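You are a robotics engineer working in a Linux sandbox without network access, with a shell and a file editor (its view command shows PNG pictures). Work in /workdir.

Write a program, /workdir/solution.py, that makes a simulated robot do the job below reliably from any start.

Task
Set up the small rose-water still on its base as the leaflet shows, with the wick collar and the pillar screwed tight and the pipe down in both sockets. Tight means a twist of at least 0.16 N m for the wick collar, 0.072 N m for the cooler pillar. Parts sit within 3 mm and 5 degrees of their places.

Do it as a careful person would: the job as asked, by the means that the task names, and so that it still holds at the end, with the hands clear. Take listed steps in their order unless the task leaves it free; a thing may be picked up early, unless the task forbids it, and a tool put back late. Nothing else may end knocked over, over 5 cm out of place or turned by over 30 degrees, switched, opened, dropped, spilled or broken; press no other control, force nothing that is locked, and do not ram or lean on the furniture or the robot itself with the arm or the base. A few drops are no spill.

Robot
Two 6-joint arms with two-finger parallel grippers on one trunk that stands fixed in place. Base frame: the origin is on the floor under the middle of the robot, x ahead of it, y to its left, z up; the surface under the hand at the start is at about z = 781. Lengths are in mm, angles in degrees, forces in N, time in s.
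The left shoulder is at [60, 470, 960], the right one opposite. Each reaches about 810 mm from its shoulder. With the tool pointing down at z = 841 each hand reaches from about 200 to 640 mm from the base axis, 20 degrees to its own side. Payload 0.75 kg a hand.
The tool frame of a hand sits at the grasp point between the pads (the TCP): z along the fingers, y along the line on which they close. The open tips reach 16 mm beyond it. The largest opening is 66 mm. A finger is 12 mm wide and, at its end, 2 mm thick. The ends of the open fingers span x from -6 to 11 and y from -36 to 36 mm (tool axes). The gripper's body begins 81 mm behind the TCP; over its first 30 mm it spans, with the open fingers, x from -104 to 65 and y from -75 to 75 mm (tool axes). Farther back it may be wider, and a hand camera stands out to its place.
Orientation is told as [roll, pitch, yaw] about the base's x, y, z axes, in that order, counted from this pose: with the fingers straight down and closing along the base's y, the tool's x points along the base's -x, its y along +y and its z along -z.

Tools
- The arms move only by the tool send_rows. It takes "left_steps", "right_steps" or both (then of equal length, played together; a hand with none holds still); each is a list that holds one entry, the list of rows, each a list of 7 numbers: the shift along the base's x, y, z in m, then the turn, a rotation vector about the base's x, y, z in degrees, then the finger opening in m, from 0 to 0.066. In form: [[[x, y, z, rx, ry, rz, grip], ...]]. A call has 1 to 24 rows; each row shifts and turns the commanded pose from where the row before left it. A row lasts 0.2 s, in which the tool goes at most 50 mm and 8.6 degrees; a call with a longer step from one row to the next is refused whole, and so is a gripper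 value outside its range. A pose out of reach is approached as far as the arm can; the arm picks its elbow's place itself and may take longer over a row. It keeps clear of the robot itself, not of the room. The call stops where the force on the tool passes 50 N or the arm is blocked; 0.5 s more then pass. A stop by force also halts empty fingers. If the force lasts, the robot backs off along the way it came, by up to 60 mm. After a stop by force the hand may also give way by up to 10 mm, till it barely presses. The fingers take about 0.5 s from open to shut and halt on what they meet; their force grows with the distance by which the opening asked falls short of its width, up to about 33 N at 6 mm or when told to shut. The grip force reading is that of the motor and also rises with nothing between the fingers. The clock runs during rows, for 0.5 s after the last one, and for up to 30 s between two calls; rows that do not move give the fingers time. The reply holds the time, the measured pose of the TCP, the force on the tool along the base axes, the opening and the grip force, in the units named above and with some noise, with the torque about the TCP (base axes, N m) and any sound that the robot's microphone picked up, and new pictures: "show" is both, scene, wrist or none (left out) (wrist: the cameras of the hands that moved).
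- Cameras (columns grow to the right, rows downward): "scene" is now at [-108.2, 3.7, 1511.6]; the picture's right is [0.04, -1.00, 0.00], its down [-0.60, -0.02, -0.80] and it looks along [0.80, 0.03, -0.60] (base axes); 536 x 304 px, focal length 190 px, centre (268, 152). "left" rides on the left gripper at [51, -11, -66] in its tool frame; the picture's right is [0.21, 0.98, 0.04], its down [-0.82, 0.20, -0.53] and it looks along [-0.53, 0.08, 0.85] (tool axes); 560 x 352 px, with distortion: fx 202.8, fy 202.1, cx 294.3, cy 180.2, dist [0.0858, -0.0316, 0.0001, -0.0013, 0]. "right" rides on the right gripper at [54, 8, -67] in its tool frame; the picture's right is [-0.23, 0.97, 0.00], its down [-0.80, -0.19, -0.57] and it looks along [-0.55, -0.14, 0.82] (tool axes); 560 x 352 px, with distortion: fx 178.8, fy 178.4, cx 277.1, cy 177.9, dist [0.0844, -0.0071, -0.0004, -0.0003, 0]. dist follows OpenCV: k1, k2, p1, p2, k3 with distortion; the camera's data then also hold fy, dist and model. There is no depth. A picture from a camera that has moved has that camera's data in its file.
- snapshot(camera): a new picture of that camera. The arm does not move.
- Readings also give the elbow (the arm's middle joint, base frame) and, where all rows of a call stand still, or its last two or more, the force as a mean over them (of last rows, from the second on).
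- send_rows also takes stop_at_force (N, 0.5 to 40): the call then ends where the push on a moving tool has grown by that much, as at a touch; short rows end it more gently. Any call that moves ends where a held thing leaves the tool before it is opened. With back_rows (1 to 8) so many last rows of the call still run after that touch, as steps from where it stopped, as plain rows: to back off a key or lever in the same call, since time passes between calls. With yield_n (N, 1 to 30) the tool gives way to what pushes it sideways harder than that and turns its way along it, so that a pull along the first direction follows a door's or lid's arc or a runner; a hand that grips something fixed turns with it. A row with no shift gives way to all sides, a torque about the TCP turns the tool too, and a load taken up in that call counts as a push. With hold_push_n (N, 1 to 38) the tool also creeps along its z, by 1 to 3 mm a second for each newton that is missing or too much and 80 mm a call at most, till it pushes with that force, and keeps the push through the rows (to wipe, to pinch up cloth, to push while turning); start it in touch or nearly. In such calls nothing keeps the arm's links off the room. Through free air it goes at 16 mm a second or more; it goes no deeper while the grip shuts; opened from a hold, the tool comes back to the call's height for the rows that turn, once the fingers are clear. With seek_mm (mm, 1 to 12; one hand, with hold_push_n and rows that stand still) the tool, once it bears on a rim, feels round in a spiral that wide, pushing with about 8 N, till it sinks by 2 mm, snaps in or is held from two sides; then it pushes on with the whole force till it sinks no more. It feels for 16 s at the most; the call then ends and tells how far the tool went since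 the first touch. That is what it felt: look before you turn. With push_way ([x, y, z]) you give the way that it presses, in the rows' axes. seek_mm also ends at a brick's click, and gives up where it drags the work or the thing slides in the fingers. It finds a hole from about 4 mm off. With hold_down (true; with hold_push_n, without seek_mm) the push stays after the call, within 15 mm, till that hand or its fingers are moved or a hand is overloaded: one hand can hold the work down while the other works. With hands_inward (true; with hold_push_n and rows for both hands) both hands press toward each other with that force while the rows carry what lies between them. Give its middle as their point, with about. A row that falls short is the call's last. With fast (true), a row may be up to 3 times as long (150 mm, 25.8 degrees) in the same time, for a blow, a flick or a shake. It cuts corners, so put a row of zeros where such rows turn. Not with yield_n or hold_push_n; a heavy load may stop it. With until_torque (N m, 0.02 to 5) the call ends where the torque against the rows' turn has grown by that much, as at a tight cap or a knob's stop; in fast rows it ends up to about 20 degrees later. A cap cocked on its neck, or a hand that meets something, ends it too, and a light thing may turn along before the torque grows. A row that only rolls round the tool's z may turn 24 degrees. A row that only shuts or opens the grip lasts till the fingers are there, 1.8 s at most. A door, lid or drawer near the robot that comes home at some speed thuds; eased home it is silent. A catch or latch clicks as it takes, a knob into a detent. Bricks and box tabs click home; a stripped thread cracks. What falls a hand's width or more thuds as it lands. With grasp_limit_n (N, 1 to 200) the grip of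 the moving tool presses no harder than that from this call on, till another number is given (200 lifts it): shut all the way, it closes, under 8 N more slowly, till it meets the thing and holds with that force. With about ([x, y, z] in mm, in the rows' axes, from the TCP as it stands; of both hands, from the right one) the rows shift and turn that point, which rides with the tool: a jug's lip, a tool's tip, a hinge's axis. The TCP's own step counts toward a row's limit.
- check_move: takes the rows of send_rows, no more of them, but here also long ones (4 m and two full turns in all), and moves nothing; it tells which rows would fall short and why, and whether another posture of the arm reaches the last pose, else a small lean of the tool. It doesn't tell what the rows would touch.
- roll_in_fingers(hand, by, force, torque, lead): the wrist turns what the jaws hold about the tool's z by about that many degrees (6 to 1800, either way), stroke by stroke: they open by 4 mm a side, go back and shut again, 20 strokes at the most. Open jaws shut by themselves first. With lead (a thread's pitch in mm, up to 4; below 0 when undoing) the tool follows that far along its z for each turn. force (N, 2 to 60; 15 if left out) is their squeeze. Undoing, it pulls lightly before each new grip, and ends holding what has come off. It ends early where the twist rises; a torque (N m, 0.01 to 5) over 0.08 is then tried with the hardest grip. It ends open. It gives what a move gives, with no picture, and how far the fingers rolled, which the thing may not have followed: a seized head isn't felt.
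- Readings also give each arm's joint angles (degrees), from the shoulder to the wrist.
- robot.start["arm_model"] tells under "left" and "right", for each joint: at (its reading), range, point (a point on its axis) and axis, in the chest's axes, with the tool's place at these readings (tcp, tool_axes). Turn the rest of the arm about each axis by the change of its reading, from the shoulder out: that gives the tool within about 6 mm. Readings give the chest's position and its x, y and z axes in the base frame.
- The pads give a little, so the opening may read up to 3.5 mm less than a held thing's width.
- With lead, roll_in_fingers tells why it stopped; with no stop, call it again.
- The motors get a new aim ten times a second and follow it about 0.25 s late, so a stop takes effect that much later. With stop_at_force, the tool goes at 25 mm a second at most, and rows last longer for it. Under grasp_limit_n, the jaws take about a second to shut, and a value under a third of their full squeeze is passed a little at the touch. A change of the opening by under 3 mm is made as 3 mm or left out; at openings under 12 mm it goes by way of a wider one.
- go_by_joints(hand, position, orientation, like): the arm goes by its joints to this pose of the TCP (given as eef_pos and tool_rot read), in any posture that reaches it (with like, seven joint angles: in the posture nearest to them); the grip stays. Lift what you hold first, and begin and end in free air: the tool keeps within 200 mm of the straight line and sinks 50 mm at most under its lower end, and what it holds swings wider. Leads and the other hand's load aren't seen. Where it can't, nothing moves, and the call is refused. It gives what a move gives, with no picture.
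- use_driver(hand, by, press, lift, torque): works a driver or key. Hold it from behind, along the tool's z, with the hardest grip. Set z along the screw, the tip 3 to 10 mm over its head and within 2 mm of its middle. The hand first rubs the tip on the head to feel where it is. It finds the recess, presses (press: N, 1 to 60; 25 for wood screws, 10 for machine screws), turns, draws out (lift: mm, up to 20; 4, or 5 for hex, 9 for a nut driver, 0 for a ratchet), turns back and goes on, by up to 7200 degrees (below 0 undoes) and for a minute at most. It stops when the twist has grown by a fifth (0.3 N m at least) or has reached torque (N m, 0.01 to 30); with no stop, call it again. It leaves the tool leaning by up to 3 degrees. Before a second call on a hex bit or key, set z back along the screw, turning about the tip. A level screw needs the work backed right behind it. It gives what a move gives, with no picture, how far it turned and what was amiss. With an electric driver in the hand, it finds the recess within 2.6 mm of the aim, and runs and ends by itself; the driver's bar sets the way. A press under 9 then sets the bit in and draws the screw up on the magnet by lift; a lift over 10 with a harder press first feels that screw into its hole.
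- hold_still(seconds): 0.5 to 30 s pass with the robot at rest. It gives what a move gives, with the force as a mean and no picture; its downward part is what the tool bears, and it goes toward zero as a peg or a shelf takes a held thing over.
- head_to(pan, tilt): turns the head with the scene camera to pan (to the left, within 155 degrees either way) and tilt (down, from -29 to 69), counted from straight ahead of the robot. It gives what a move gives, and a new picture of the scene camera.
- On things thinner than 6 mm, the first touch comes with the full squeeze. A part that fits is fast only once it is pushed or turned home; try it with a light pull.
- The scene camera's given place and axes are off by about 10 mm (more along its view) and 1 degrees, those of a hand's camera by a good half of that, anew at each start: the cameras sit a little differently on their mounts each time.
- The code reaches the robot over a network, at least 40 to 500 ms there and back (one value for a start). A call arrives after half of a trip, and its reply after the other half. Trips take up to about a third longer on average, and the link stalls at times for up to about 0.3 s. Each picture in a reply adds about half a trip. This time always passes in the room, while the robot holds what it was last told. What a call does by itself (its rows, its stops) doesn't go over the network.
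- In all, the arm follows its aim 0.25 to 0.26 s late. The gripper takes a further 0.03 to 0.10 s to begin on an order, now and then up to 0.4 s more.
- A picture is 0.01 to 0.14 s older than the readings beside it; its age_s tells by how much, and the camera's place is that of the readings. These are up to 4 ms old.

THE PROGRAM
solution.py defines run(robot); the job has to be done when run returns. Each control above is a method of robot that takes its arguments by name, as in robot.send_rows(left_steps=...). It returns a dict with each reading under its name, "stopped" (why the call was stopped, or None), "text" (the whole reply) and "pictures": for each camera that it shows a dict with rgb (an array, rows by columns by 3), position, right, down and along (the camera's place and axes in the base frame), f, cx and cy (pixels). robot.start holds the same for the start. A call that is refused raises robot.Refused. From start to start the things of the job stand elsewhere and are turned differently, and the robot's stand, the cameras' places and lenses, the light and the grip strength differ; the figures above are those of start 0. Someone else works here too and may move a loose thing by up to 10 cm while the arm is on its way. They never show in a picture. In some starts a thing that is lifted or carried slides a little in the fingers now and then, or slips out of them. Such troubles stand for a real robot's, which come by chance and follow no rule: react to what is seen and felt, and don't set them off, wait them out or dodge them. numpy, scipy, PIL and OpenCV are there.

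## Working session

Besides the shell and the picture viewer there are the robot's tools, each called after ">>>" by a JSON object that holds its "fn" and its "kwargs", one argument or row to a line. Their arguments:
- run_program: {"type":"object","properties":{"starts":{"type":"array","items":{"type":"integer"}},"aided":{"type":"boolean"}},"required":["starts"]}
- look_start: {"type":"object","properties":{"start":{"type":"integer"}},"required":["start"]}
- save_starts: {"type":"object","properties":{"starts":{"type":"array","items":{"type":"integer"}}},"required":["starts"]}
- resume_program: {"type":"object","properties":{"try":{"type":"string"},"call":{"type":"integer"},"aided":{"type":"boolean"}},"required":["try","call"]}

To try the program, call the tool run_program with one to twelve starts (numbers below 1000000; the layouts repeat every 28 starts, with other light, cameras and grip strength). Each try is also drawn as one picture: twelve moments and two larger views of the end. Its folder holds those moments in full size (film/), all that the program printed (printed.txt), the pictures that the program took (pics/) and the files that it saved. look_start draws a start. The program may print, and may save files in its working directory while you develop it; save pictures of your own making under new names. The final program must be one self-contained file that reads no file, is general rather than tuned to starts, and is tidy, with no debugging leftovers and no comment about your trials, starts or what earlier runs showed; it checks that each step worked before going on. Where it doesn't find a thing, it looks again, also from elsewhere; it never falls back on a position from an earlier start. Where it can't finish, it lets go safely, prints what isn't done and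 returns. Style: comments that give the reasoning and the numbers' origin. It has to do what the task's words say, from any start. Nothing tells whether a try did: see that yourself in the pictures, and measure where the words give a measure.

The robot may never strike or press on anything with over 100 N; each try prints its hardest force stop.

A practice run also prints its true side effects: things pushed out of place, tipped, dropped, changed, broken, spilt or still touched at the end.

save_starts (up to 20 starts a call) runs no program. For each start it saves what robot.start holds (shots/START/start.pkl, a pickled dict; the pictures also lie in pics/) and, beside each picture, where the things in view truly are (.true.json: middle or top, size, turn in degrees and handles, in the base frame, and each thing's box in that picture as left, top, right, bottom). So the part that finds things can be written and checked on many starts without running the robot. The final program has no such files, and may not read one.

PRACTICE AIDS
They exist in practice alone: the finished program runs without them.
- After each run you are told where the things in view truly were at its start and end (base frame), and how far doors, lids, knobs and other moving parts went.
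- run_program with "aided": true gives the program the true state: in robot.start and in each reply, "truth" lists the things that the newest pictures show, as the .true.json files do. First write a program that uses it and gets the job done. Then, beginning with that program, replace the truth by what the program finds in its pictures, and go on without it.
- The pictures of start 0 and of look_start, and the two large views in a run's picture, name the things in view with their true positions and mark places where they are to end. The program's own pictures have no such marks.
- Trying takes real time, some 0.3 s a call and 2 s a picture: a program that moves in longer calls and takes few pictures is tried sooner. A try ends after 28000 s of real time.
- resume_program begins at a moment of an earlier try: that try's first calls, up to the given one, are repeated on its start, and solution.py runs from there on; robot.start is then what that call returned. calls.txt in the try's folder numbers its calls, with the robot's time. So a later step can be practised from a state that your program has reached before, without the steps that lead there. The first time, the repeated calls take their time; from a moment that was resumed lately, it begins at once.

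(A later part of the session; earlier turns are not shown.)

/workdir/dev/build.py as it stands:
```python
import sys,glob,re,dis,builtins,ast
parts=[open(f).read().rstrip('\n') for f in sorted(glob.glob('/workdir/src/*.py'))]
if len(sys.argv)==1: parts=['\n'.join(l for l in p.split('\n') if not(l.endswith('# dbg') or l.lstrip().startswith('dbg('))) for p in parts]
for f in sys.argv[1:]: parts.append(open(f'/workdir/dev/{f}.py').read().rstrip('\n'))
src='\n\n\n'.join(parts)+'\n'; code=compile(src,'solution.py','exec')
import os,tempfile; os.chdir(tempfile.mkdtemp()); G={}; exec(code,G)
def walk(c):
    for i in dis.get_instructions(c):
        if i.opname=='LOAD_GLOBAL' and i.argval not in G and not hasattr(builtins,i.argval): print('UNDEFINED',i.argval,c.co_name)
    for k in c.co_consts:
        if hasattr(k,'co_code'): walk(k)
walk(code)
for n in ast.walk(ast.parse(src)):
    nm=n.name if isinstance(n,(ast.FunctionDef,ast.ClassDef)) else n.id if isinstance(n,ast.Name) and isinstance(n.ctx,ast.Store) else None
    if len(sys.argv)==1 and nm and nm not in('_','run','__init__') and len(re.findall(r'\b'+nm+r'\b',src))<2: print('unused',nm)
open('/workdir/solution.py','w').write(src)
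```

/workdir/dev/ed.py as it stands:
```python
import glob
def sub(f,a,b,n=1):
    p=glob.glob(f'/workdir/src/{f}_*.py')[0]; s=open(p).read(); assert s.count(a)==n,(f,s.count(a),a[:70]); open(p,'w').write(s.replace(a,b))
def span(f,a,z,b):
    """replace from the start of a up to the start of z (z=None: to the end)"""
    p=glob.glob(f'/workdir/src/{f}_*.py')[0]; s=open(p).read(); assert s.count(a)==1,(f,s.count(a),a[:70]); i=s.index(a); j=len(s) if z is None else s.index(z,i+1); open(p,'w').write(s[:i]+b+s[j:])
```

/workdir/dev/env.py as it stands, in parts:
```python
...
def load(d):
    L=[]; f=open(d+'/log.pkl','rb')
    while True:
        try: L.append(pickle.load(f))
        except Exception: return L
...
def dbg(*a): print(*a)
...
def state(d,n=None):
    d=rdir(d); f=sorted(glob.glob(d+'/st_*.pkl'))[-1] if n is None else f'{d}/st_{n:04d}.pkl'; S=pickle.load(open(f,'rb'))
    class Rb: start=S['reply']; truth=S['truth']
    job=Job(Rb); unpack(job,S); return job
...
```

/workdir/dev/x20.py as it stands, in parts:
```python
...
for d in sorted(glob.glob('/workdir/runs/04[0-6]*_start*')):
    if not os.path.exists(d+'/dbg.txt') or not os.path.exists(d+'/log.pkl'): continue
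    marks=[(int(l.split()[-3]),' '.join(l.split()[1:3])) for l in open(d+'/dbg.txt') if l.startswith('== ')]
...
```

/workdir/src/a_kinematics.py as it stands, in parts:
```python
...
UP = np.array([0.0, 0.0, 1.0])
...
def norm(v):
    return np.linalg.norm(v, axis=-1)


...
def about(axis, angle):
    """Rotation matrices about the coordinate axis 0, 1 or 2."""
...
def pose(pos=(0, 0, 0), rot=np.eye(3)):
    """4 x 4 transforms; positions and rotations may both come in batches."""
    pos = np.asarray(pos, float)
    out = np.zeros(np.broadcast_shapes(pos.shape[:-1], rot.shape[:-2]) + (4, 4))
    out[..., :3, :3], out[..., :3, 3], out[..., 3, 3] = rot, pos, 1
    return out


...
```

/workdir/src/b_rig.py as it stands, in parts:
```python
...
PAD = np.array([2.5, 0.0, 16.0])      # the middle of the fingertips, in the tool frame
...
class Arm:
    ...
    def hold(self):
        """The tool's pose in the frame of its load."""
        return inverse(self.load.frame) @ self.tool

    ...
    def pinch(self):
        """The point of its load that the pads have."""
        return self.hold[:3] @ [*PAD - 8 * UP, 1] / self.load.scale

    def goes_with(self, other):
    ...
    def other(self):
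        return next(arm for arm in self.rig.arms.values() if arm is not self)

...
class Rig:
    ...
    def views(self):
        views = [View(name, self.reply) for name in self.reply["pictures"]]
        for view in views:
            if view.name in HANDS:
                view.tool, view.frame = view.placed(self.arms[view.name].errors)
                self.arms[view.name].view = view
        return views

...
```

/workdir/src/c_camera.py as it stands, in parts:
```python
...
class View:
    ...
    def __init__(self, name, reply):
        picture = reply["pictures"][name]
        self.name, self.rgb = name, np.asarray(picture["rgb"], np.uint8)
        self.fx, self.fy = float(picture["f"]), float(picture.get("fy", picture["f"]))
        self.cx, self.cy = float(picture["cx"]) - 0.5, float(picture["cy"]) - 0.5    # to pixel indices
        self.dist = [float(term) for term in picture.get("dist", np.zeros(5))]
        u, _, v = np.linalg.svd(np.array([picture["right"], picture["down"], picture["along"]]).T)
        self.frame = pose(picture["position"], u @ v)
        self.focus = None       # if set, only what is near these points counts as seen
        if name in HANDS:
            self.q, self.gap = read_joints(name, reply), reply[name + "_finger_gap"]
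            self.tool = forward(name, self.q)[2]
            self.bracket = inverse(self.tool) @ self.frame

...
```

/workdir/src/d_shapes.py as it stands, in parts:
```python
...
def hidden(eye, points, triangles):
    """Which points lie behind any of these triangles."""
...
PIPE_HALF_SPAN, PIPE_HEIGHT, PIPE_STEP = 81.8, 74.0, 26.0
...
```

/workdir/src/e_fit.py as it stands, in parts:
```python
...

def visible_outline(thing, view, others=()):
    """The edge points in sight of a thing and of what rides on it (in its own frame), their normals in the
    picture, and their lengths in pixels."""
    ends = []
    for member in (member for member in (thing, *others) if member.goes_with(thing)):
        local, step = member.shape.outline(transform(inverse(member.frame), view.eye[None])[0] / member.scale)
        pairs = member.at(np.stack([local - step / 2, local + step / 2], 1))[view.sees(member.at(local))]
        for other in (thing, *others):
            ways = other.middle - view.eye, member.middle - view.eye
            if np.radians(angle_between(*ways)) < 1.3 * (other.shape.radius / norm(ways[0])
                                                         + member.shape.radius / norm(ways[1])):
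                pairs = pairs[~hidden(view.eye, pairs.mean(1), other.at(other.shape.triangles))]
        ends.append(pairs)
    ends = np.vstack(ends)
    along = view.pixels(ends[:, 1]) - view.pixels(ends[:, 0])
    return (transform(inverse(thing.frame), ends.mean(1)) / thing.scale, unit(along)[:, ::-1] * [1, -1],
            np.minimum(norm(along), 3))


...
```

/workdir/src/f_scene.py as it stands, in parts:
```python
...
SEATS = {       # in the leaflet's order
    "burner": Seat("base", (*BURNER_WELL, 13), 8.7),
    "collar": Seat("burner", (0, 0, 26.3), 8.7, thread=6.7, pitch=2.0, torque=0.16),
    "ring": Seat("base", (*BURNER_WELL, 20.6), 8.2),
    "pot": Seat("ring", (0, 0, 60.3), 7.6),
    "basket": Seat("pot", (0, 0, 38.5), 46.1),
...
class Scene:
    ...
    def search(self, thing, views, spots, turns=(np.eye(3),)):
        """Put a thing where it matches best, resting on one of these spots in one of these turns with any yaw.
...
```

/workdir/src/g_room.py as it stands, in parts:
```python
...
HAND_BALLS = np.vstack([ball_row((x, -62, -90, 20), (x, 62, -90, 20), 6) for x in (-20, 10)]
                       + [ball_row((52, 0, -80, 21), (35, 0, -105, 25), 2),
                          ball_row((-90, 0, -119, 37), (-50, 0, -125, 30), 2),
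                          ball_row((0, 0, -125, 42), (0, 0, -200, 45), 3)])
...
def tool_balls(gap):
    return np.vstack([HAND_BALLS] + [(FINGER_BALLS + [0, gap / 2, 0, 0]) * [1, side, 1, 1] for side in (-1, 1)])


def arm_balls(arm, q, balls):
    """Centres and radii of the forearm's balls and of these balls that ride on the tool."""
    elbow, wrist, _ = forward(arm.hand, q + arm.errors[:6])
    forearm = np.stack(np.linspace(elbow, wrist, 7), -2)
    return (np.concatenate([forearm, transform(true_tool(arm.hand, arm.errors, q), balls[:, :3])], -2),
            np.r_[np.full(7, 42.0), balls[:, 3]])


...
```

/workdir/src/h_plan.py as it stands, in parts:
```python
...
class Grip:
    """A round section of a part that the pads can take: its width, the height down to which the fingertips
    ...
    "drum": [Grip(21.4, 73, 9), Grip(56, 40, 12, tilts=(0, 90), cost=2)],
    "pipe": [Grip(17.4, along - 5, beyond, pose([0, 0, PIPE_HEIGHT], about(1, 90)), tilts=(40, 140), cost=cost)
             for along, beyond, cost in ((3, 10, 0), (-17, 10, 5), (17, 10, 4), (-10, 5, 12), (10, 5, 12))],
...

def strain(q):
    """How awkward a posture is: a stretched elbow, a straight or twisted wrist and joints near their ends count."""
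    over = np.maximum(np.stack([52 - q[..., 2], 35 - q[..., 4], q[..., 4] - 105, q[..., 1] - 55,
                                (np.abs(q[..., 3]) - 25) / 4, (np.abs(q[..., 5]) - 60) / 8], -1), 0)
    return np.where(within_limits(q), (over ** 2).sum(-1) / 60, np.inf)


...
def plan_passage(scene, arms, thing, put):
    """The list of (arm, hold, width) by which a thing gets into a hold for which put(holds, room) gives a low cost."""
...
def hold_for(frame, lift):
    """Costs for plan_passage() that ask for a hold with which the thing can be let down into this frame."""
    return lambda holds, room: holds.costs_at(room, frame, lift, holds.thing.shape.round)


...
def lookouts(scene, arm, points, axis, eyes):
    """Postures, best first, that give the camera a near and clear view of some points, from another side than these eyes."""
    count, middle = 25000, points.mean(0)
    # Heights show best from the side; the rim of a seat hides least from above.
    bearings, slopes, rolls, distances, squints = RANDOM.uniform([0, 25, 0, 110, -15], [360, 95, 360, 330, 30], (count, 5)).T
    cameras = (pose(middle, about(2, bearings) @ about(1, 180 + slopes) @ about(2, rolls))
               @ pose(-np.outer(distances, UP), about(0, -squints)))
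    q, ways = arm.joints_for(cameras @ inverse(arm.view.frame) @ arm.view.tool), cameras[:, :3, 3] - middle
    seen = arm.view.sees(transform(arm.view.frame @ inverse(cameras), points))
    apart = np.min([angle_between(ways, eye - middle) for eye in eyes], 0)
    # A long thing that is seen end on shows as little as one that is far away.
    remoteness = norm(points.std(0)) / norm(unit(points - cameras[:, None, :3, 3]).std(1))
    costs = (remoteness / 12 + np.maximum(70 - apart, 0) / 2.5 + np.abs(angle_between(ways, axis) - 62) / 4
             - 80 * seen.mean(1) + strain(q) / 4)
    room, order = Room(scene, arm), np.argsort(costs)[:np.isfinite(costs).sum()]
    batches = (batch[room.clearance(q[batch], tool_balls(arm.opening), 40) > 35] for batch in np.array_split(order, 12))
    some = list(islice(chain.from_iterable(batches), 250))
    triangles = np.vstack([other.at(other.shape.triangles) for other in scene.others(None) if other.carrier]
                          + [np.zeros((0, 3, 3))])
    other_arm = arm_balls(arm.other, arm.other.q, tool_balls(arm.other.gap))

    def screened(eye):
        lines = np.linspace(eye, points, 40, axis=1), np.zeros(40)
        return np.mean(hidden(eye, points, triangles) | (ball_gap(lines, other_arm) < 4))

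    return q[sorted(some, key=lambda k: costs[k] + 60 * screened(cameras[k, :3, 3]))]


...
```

```bash
cd /workdir && sed -n '1,50p;85,$p' src/f_scene.py
```

```text
# ======================================================================================
# Finding the things on the table
# ======================================================================================

class Seat:
    """Where a part belongs in the frame of the part that bears it, how far it goes down into or over that,
    and which of its own points lead the way. A screwed part goes the last `thread` mm by turning."""

    def __init__(self, parent, place, depth, tips=((0, 0, 0),), thread=0.0, pitch=0.0, torque=0.0):
        self.parent, self.place, self.depth, self.tips = parent, np.array(place, float), depth, np.array(tips, float)
        self.lead, self.thread, self.pitch, self.torque = self.tips.mean(0), thread, pitch, torque


SEATS = {       # in the leaflet's order
    "burner": Seat("base", (*BURNER_WELL, 13), 8.7),
    "collar": Seat("burner", (0, 0, 26.3), 8.7, thread=6.7, pitch=2.0, torque=0.16),
    "ring": Seat("base", (*BURNER_WELL, 20.6), 8.2),
    "pot": Seat("ring", (0, 0, 60.3), 7.6),
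    "basket": Seat("pot", (0, 0, 38.5), 46.1),
    "head": Seat("pot", (0, 0, 75), 9.6),
    "pillar": Seat("base", (*STUD, 20.3), 12.6, thread=4.1, pitch=1.0, torque=0.072),
    "bottle": Seat("base", (*BOTTLE_WELL, 13), 8.7),
    "funnel": Seat("bottle", (0, 0, 58.9), 15.6),
    "drum": Seat("pillar", (0, -EYE[1], 102.5), 31.9, [EYE]),
    "pipe": Seat("base", (9.5, 0, 194.5), 17, [(-PIPE_HALF_SPAN, 0, PIPE_STEP), (PIPE_HALF_SPAN, 0, 0)]),
}
SNUG = ("pillar", "drum", "pipe")       # these have about a millimetre of play
COVERS = {"burner": "ring", "collar": "ring", "ring": "pot", "basket": "pot", "pillar": "drum"}
HOLE_DEPTHS = {"drum": 12.0, "pillar": 18.0, "pipe": 18.0, "funnel": 16.0}    # these stand in holes of their board
GRID_STEP = 6.0       # the edge evidence forgives about 3 mm at the distance of the survey pictures
TABLE_GRID = np.mgrid[230:830:GRID_STEP, -780:780:GRID_STEP].reshape(2, -1).T     # all that the hands can reach
# Over an empty seat a false fit may reach 0.35, and most parts that are there show 0.55 or more. Three are fainter.
PRESENT = {**dict.fromkeys(SEATS, 0.42), "base": SURE, "burner": SURE, "collar": SURE, "basket": 0.27}


def spots_near(centre, reach, height):
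    return np.insert(TABLE_GRID[norm(TABLE_GRID - centre[:2]) < reach], 2, height, axis=1)


def lying_turns(shape):
    """The turns in which a shape can lie: those in which its centre of mass is lower than in the turns nearby."""
    tilt, roll = np.meshgrid(np.arange(0, 181, 3), [0] if shape.round else np.arange(0, 360, 10))
    rots = about(1, tilt.ravel()) @ about(2, roll.ravel())
    ups = rots[:, 2]
    areas = norm(np.cross(*np.swapaxes(np.diff(shape.triangles, axis=1), 0, 1)))
    corners = np.unique(shape.triangles.reshape(-1, 3), axis=0) - areas @ shape.triangles.mean(1) / areas.sum()
    heights = -(ups @ corners.T).min(1).round(3)
    nearby = cKDTree(ups).query_ball_point(ups, 0.12 if shape.round else 0.3, return_sorted=True)
    return [rots[k] for k, near in enumerate(nearby) if near[heights[near].argmin()] == k and ups[k, 2] < 0.99]

    def __init__(self):
        self.things, self.lost, self.boards, self.clutter = {}, set(), [], np.zeros((0, 3))
        self.table, self.front, self.scale = None, None, 1.0
        self.leeway = 0.0       # by how much plans may cut into their margins, when no other plan has been found

    def others(self, thing):
        """All other things whose places are known."""
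        return [other for other in self.things.values()
                if other is not thing and not any(other.goes_with(lost) for lost in self.lost - {thing})]

    def slabs(self):
        base = self.things["base"]
        return self.boards + [Slab(moved(base.frame, self.scale * BASE_TOP * UP), self.scale * BASE_HALF)]

    def corners(self):
        return np.array([(slab.frame @ [*slab.half * (x, y), 0, 1])[:2]
                         for slab in self.slabs() for x in (-1, 1) for y in (-1, 1)])

    def ground(self, spots, margin=0.0):
        """The points of the table or the slabs at these spots, with the slabs made larger by a margin."""
        points = np.c_[spots, np.full(len(spots), self.table)]
        for slab in self.slabs():
            points[slab.beyond(points)[:, :2].max(1) < margin, 2] = slab.frame[2, 3]
        return points

    def seat(self, name):
        """The frame that a part is to have. Round parts on the base take their bearing from it."""
        seat, base = SEATS[name], self.things["base"]
        parent = self.things[seat.parent]
        place, rot = parent.frame[:3, 3], (base if parent.goes_with(base) else parent).frame[:3, :3]
        if name == "pipe" and self.seated("drum"):
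            first, second = self.things["head"].at(72 * UP), self.things["drum"].at(78 * UP)      # in the sockets
            return pose([*(first + second)[:2] / 2, base.at(seat.place)[2]], about(2, heading(second - first)))
        return pose(place, rot) @ pose(self.scale * seat.place)

    def bearers(self, thing):
        return [self.things[name] for name in (("head", "drum") if thing.name == "pipe" else (SEATS[thing.name].parent,))]

    def seated(self, name):
        return self.things[name].carrier is self.things[SEATS[name].parent]

    def misfit(self, name):
        """How far a part is beside its seat, above it, and turned from it."""
        thing, lead = self.things[name], self.scale * SEATS[name].lead
        frame = pose(-lead) @ inverse(self.seat(name)) @ thing.frame @ pose(lead)
        angle = angle_between(frame[:3, 2], UP) if thing.shape.round else norm(turn_vector(frame[:3, :3]))
        return norm(frame[:2, 3]), frame[2, 3], angle

    def covered(self, thing):
        """A part inside or under others shows too little to be judged, and it cannot have left."""
        return thing.name in COVERS and self.seated(thing.name) and self.seated(COVERS[thing.name])

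    def gone(self, thing, views):
        """Whether these pictures show the thing's place well, and nothing like it there."""
        before = thing.local
        share, length = fit(thing, views, [1.5, 1.5, 1.5, 0, 0, 0, 0], self.others(thing))
        thing.local = before
        if length > 150 and share < 0.35: dbg("   gone?", thing.name, round(share, 2), round(length))  # dbg
        return length > 150 and share < 0.55 * SURE

    def overlaps(self, thing):
        """Whether the thing shares its room with another part, as it does when taken for one that looks alike."""
        skins = [other.at(other.shape.skin) for other in self.others(thing)
                 if other.name != "base" and not other.goes_with(thing) and norm(other.middle - thing.middle) < 150]
        return bool(skins) and np.mean(cKDTree(np.vstack(skins)).query(thing.at(thing.shape.skin[::7]))[0] < 4) > 0.12

    def sunk(self, thing):
        """Whether the thing would have to reach down into the table or a slab. Only upright parts fit into holes."""
        points = thing.at(thing.shape.skin)
        depth = 5 + HOLE_DEPTHS.get(thing.name, 8) * (thing.frame[2, 2] > 0.9)
        return thing.name != "base" and np.mean((self.ground(points[:, :2], -8) - points)[:, 2] > depth) > 0.05

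    def search(self, thing, views, spots, turns=(np.eye(3),)):
        """Put a thing where it matches best, resting on one of these spots in one of these turns with any yaw.
        Returns the credit of that match."""
        middle, frames = thing.scale * thing.shape.middle, []
        for rot in turns:
            edge = (thing.scale * thing.shape.edge - middle) @ rot.T
            places = spots - edge[:, 2].min() * UP
            any_yaw = thing.shape.round and abs(rot[2, 2]) > 0.99
            for yaw in [0] if any_yaw else np.arange(0, 360, np.degrees(1.5 * GRID_STEP / norm(edge[:, :2]).max())):
                frames.append(likeliest(thing, pose(places, about(2, yaw) @ rot) @ pose(-middle), views,
                                        3 + 40 // len(views) + 20000 // (len(spots) + 1000),
                                        50 + len(spots) // (15 if any_yaw else 100)))
        return self.settle(thing, views, np.vstack(frames)) if len(spots) else 0

    def settle(self, thing, views, frames):
        """Put a thing into the best frame that can be had near these, and return its credit."""
        lean = 0 if frames[:, 2, 2].min() > 0.99 else 1       # what does not stand may be propped on an edge
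        reach = np.maximum([6, 6, 4, 0, 0, 400 / thing.shape.radius], lean * np.array([9, 9, 12, 22, 22, 22]))
        trials = []
        for _ in range(3):       # an empty well or another part may outshine the thing; then the search goes on elsewhere
            for frame in breed(thing, frames, views, reach):
                spins = about(2, np.arange(0, 1 if thing.shape.round else 360, 3))
                thing.frame = likeliest(thing, frame @ pose(rot=spins), views, 64, 1)[0]
                trials.append((self.credit(thing, views), thing.frame))
                frames = frames[norm((frames - frame)[:, :2] @ [*thing.shape.middle, 1]) > 35]
            credit, thing.frame = max(trials, key=lambda trial: trial[0])
            if credit > 0.12 or not len(frames):
                break
        return credit

    def credit(self, thing, views):
        """Fit a thing and rate the match: 0.12 or more for most true ones, and 0 if it is unsure or impossible."""
        lean = 0 if thing.frame[2, 2] > 0.99 else 4
        share = fit(thing, views, [2, 2, 2, lean, lean, 3, 0], self.others(thing))[0]
        credit = share * likeness(thing, thing.frame[None], views)[0]
        if credit > 0.06: dbg("   found?", thing.name, thing.middle.round(), angle_between(thing.frame[:3, 2], UP).round(), round(credit, 3), round(share, 2), self.overlaps(thing), self.sunk(thing))  # dbg
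        return credit * (share > SURE and credit > 0.08 and not self.overlaps(thing) and not self.sunk(thing))

    def find(self, thing, views):
        """Look for a thing, however it may stand or lie: round its last place, caught on its seat, and all over the table."""
        self.lost.add(thing)
        was, middle, trials = thing.frame, thing.middle, []

        def note(credit):
            # A plain underside matches more easily than a top with faint details. Most things stay upright, and near.
            credit *= (1.35 if thing.frame[2, 2] > 0.99 else 1) / (1 + min(norm((thing.middle - middle)[:2]) / 600, 0.6))
            trials.append((credit, thing.frame))

        if thing.name == "base":
            note(self.search(thing, views, spots_near(middle, 260, self.table)))
        else:
            note(self.credit(thing, views))
            depth = SEATS[thing.name].depth / 2 + 4
            caught = np.array([moved(self.seat(thing.name), (depth - 3) * UP)] * 8000)
            if norm(thing.middle[:2] - caught[0, :2, 3]) < 60:
                note(0.7 * self.settle(thing, views, scattered(thing, caught, [15, 15, depth, 30, 30, 30])))
            for grid in (spots_near(middle, 170, 0)[:, :2], TABLE_GRID):
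                spots = np.unique(np.vstack([self.ground(grid, margin) for margin in (-15, 15)]), axis=0)
                note(self.search(thing, views, spots))
                note(self.search(thing, views, spots, lying_turns(thing.shape)))
                if thing.name in HOLE_DEPTHS:
                    note(self.search(thing, views, spots[spots[:, 2] > self.table] - HOLE_DEPTHS[thing.name] * UP))
                if max(credit for credit, _ in trials) > 0.2:
                    break
        credit, thing.frame = max([(0.07, was), *trials], key=lambda trial: trial[0])
        dbg("   find", thing.name, np.round([trial[0] for trial in trials], 2))
        if credit > 0.07:
            self.lost.remove(thing)
            self.turn_over(thing, views)

    def turn_over(self, thing, views):
        """A part that lies on its side may also match end for end. Tells whether that way has proved clearly better."""
        if not thing.shape.round or abs(thing.frame[2, 2]) > 0.8:
            return False
        spread, others = np.array([2, 2, 2, 4, 4, 4]), self.others(thing)
        kept, frame = merit(*match(thing, views, spread, 2.5 * spread, others)), thing.frame
        ends = np.outer(np.arange(0, 4 * thing.shape.middle[2]), UP)
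        thing.frame = likeliest(thing, frame @ pose(ends, about(0, 180)), views, 64, 1)[0]
        turned = merit(*match(thing, views, spread, 2.5 * spread, others))
        dbg("   over", thing.name, round(kept), round(turned))
        if turned > kept + 10 + 0.05 * abs(kept) and not self.sunk(thing):
            return True
        thing.frame = frame
        return False

    def turn_pipe(self, clue, views):
        """Take the pipe to be the other way round if this detail of it then shows clearly better."""
        pipe = self.things["pipe"]
        frames = pipe.frame @ pose(rot=about(2, [0, 180]))
        kept, turned = (merit(*fit(Thing(clue, frame, self.scale), views, [1, 1, 0.5, 0, 0, 0, 0], self.others(pipe)))
                        for frame in frames)
        dbg("   ends", round(kept), round(turned))
        pipe.frame = frames[int(turned > kept + 10)]

    def explore(self, views, landmarks):
        """Find the table's height, the size of the kit, the boards and the parts on them."""
        self.things = {name: Thing(name, np.eye(4)) for name in ("base", *SEATS)}
        self.lost, self.boards = set(self.things.values()), []
        # Most landmarks lie on the table or on the boards. The table is near 781, give or take 1 cm for the
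        # robot's stand and as much for the calibration.
        levels = np.arange(758.0, 805)
        heights = landmarks[norm(landmarks[:, :2] - [450, 0]) < 550, 2] - levels[:, None]
        self.table = levels[sum(np.exp(-((heights - top) / 3) ** 2) for top in (0, BASE_TOP, BOARD_TOP)).sum(1).argmax()]
        base = self.things["base"]
        for base.scale in (1.0, 0.97, 1.03):
            if self.search(base, views, spots_near([530, 0], 260, self.table)):
                break
        else:
            raise Failure("the base is nowhere to be seen")
        for _ in range(2):
            fit(base, views, [2, 2, 3, 0, 0, 2, 3])
        self.table, self.scale = base.frame[2, 3], base.scale
        self.lost.remove(base)
        for thing in self.lost:
            thing.scale = self.scale
        for group in (("pot", "ring", "head", "burner", "basket"), ("pillar", "bottle", "drum", "pipe", "collar")):
            places = []
            for thing in map(self.things.get, group):
                height = self.table + BOARD_TOP - HOLE_DEPTHS.get(thing.name, 0)
                area = (np.mean(places, 0), 260) if places else (base.middle, 700)
                if self.search(thing, views, spots_near(*area, height)):
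                    self.lost.remove(thing)
                    places.append(thing.frame[:3, 3])
            if len(places) < 3:
                raise Failure(f"the board of the {group[0]} is nowhere to be seen")
            self.boards.append(find_board(views, np.array(places), self.table + self.scale * BOARD_TOP))
        self.turn_pipe("pipe ends", views)
        for thing in [thing for thing in self.things.values() if thing in self.lost]:
            self.find(thing, views)
        self.front = min(thing.middle[0] for thing in self.others(None))
        skins = cKDTree(np.vstack([thing.at(thing.shape.skin) for thing in self.others(None)]))
        landmarks = landmarks[(landmarks[:, 2] > self.table + 35) & (skins.query(landmarks)[0] > 30)]
        # A lone landmark in the air is a false match.
        post = self.things["pipe"].at([-PIPE_HALF_SPAN, 0, 22])
        self.clutter = np.vstack([landmarks[(norm(landmarks - landmarks[:, None]) < 45).sum(1) >= 3], post])

    def review(self, views, arms, sought):
        """Check all things that no hand has against new pictures, and search for those that are gone."""
        things = [thing for thing in self.things.values() if thing.carrier not in arms]
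        for thing in (thing for thing in things if thing.root not in self.lost):
            before, lean, yaw = thing.frame, 0 if thing.name == "base" else 2, 0 if thing.shape.round else 3
            spread = np.array([2, 2, 2, lean, lean, yaw])
            share, length = match(thing, views, spread, 5 * spread, self.others(thing), axes=before[:3, :3])
            dbg("   review", thing.name, round(share, 2), round(length), difference(thing.frame, before).round(1))
            # A thing that is hardly in sight is taken to have stayed, except the one that was not got hold of.
            benefit = -25 if thing is sought and not thing.carrier else 40
            if length * (share - max(PRESENT[thing.name], SURE)) + benefit < 0 and not self.covered(thing):
                self.lost.add(thing)
            # The close look at a part in its seat counts for more than these far ones, unless it has clearly moved.
            seen = merit(share, length) > 15 and not self.covered(thing)
            if seen and (not thing.carrier or norm(difference(thing.frame, before)) > 8):
                thing.ride_on(None)
            else:
                thing.frame = before
        for thing in (thing for thing in things if thing in self.lost):
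            thing.ride_on(None)
            self.find(thing, views)
        if self.things["base"] in self.lost:
            raise Failure("the base is nowhere to be seen")
```

```bash
cd /workdir/dev && sed -n '/^def hidden/,/^def visible_outline/p' ../src/e_fit.py | head -24; cat > e1.py <<'EOF'
from ed import *
sub('c','''        self.focus = None       # if set, only what is near these points counts as seen
''','''        self.focus = None       # if set, only what is near these points counts as seen
        self.other_arm = np.zeros((0, 3)), np.zeros(0)      # centres and radii of the balls that stand for it
''')
sub('b','''                self.arms[view.name].view = view
''','''                self.arms[view.name].view, other = view, self.arms[view.name].other
                view.other_arm = arm_balls(other, other.q, HAND_BALLS)
''')
sub('e','''def visible_outline(''','''def behind_balls(eye, points, centres, radii):
    rays, ways = points - eye, centres - eye
    nearest = np.clip(rays @ ways.T / norm(rays)[:, None] ** 2, 0, 1)[..., None] * rays[:, None]
    return (norm(nearest - ways) < radii).any(1)


def visible_outline(''')
sub('e','''    ends = np.vstack(ends)
''','''    ends = np.vstack(ends)
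    ends = ends[~behind_balls(view.eye, ends[:, 0], *view.other_arm)]
''')
span('h','''    other_arm = arm_balls(arm.other, arm.other.q, tool_balls(arm.other.gap))

    def screened''','''    return q[sorted(some''','''    centres, radii = arm_balls(arm.other, arm.other.q, tool_balls(arm.other.gap))

    def screened(eye):
        return np.mean(hidden(eye, points, triangles) | behind_balls(eye, points, centres, radii + 4))

''')
span('h','''    "pipe": [Grip(17.4''','''}


def strain''','''    # The pipe is taken deep between the pads, since one that slides to the fingertips is squeezed out. Only where it lies
    # on the table do the tips have to serve.
    "pipe": [Grip(17.4, low, beyond, pose([0, 0, PIPE_HEIGHT], about(1, 90)), tilts=(40, 140), cost=cost)
             for low, beyond, cost in ((-7, 18, 0), (-22, 16, 5), (9, 16, 4), (-22, 10, 11), (12, 10, 10), (-15, 5, 18), (5, 5, 18))],
''')
EOF
python3 e1.py; cat > x19.py <<'EOF'
from env import *
import re
for d in sorted(glob.glob('/workdir/runs/04[56]_start*')):
    m=re.search(r'== seat pipe (\d+)',open(d+'/dbg.txt').read())
    if not m: continue
    nm=os.path.basename(d).replace('_start','s'); job=state(nm,int(m[1])); sc=job.scene; th=sc.things['pipe']
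    seat,lift=sc.seat(th.name),sc.scale*SEATS[th.name].depth+45
    print(nm,end=' ')
    try: h=plan_passage(sc,job.arms,th,hold_for(seat,lift)); print('    ',[((t@[*PAD,1])[:3]-[0,0,PIPE_HEIGHT*th.scale]).round().tolist() for a,t,w in h])
    except Failure as f: print(f)
EOF
python3 x19.py | grep -v "^  meet" | paste - - | cut -c1-200
```

```text
(no output)
```

```bash
cd /workdir/dev; diff -rq ../src ../old/src13; grep -n "behind_balls" ../src/* | cut -c1-120; grep "^== seat pipe" ../runs/046_start105/dbg.txt | head -2
```

```text
Files ../src/b_rig.py and ../old/src13/b_rig.py differ
Files ../src/c_camera.py and ../old/src13/c_camera.py differ
Files ../src/e_fit.py and ../old/src13/e_fit.py differ
Files ../src/h_plan.py and ../old/src13/h_plan.py differ
../src/e_fit.py:79:def behind_balls(eye, points, centres, radii):
../src/e_fit.py:99:    ends = ends[~behind_balls(view.eye, ends[:, 0], *view.other_arm)]
../src/h_plan.py:320:        return np.mean(hidden(eye, points, triangles) | behind_balls(eye, points, centres, radii + 
== seat pipe call 924 t 1423.9
== seat pipe call 976 t 1527.2
```

```bash
cd /workdir/dev; sed -i 's/== seat pipe (/== seat pipe call (/' x19.py && python3 x19.py 2>&1 | sed 's/  meet.*//' | tr '\n' ' ' | sed 's/ 04\([56]s\)/\n04\1/g; s/  */ /g; s/\.0//g' | cut -c1-200
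```

```text
045s42 pipe 12.8 [('right', 17, 56)] [[11, 5, -9]]
045s45 pipe 2.1 [('left', 18, 52)] [[11, 6, -11]]
045s49 pipe 42.4 [('left', 18, 44), ('right', 18, 70)] [[-12, -10, -12], [13, 15, -5]]
045s53 pipe 19.6 [('right', 18, 67)] [[-4, 12, -7]]
045s60 pipe 26.2 [('left', 17, 56)] [[-4, 5, -9]]
045s72 no hand can bring the pipe to its place
045s80 pipe 37.5 [('left', 18, 76), ('right', 18, 48)] [[-6, -11, -4], [12, 4, -11]]
046s102 pipe 47.9 [('right', 17, 51), ('left', 17, 70)] [[-14, 12, -10], [12, -15, -5]]
046s103 pipe 9.5 [('right', 17, 53)] [[-4, 13, -11]]
046s105 pipe 46.7 [('left', 18, 54), ('right', 18, 48)] [[-8, -8, -9], [12, 9, -11]]
046s106 pipe 7.9 [('right', 17, 52)] [[-4, 6, -11]]
046s107 pipe 3.1 [('right', 17, 38)] [[-4, 8, -14]]
046s108 pipe 35.4 [('left', 18, 71), ('right', 18, 51)] [[-5, -9, -5], [12, 8, -10]]
046s109 pipe 21.4 [('right', 18, 70)] [[-2, 17, -6]]
046s110 pipe 2.1 [('right', 17, 41)] [[-4, 2, -14]] 
```

```bash
cd /workdir/dev && cat > e1.py <<'EOF'
from ed import *
sub('b','''        """The point of its load that the pads have."""
        return self.hold[:3] @ [*PAD - 8 * UP, 1] / self.load.scale
''','''        """The point of its load about which that turns between the pads. The pipe also rolls about its sleeve."""
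        point = self.hold[:3] @ [*PAD - 8 * UP, 1] / self.load.scale
        return np.array([point[0], 0, PIPE_HEIGHT]) if self.load.name == "pipe" else point
''')
EOF
python3 e1.py; cd ..; python3 dev/build.py rec && (OMP_NUM_THREADS=1 timeout 560 python3 dev/mock.py 21 2>&1 | grep -v "^Seated\|^Tightened" | tail -8 & FROM=pipe OMP_NUM_THREADS=1 timeout 560 python3 dev/mock.py 5:pipe 2>&1 | grep -v "^Seated\|^Tightened" | tail -8; wait)
```

```text
## 5:pipe
   DROP pipe [386.  52. 785.] 87.0
Starting over with the pipe: the pipe has slipped out of the fingers.
The still is set up.
   288 sim s 124 s 473 MB; not home: []
## 21
The still is set up.
   1383 sim s 172 s 588 MB; not home: []
```

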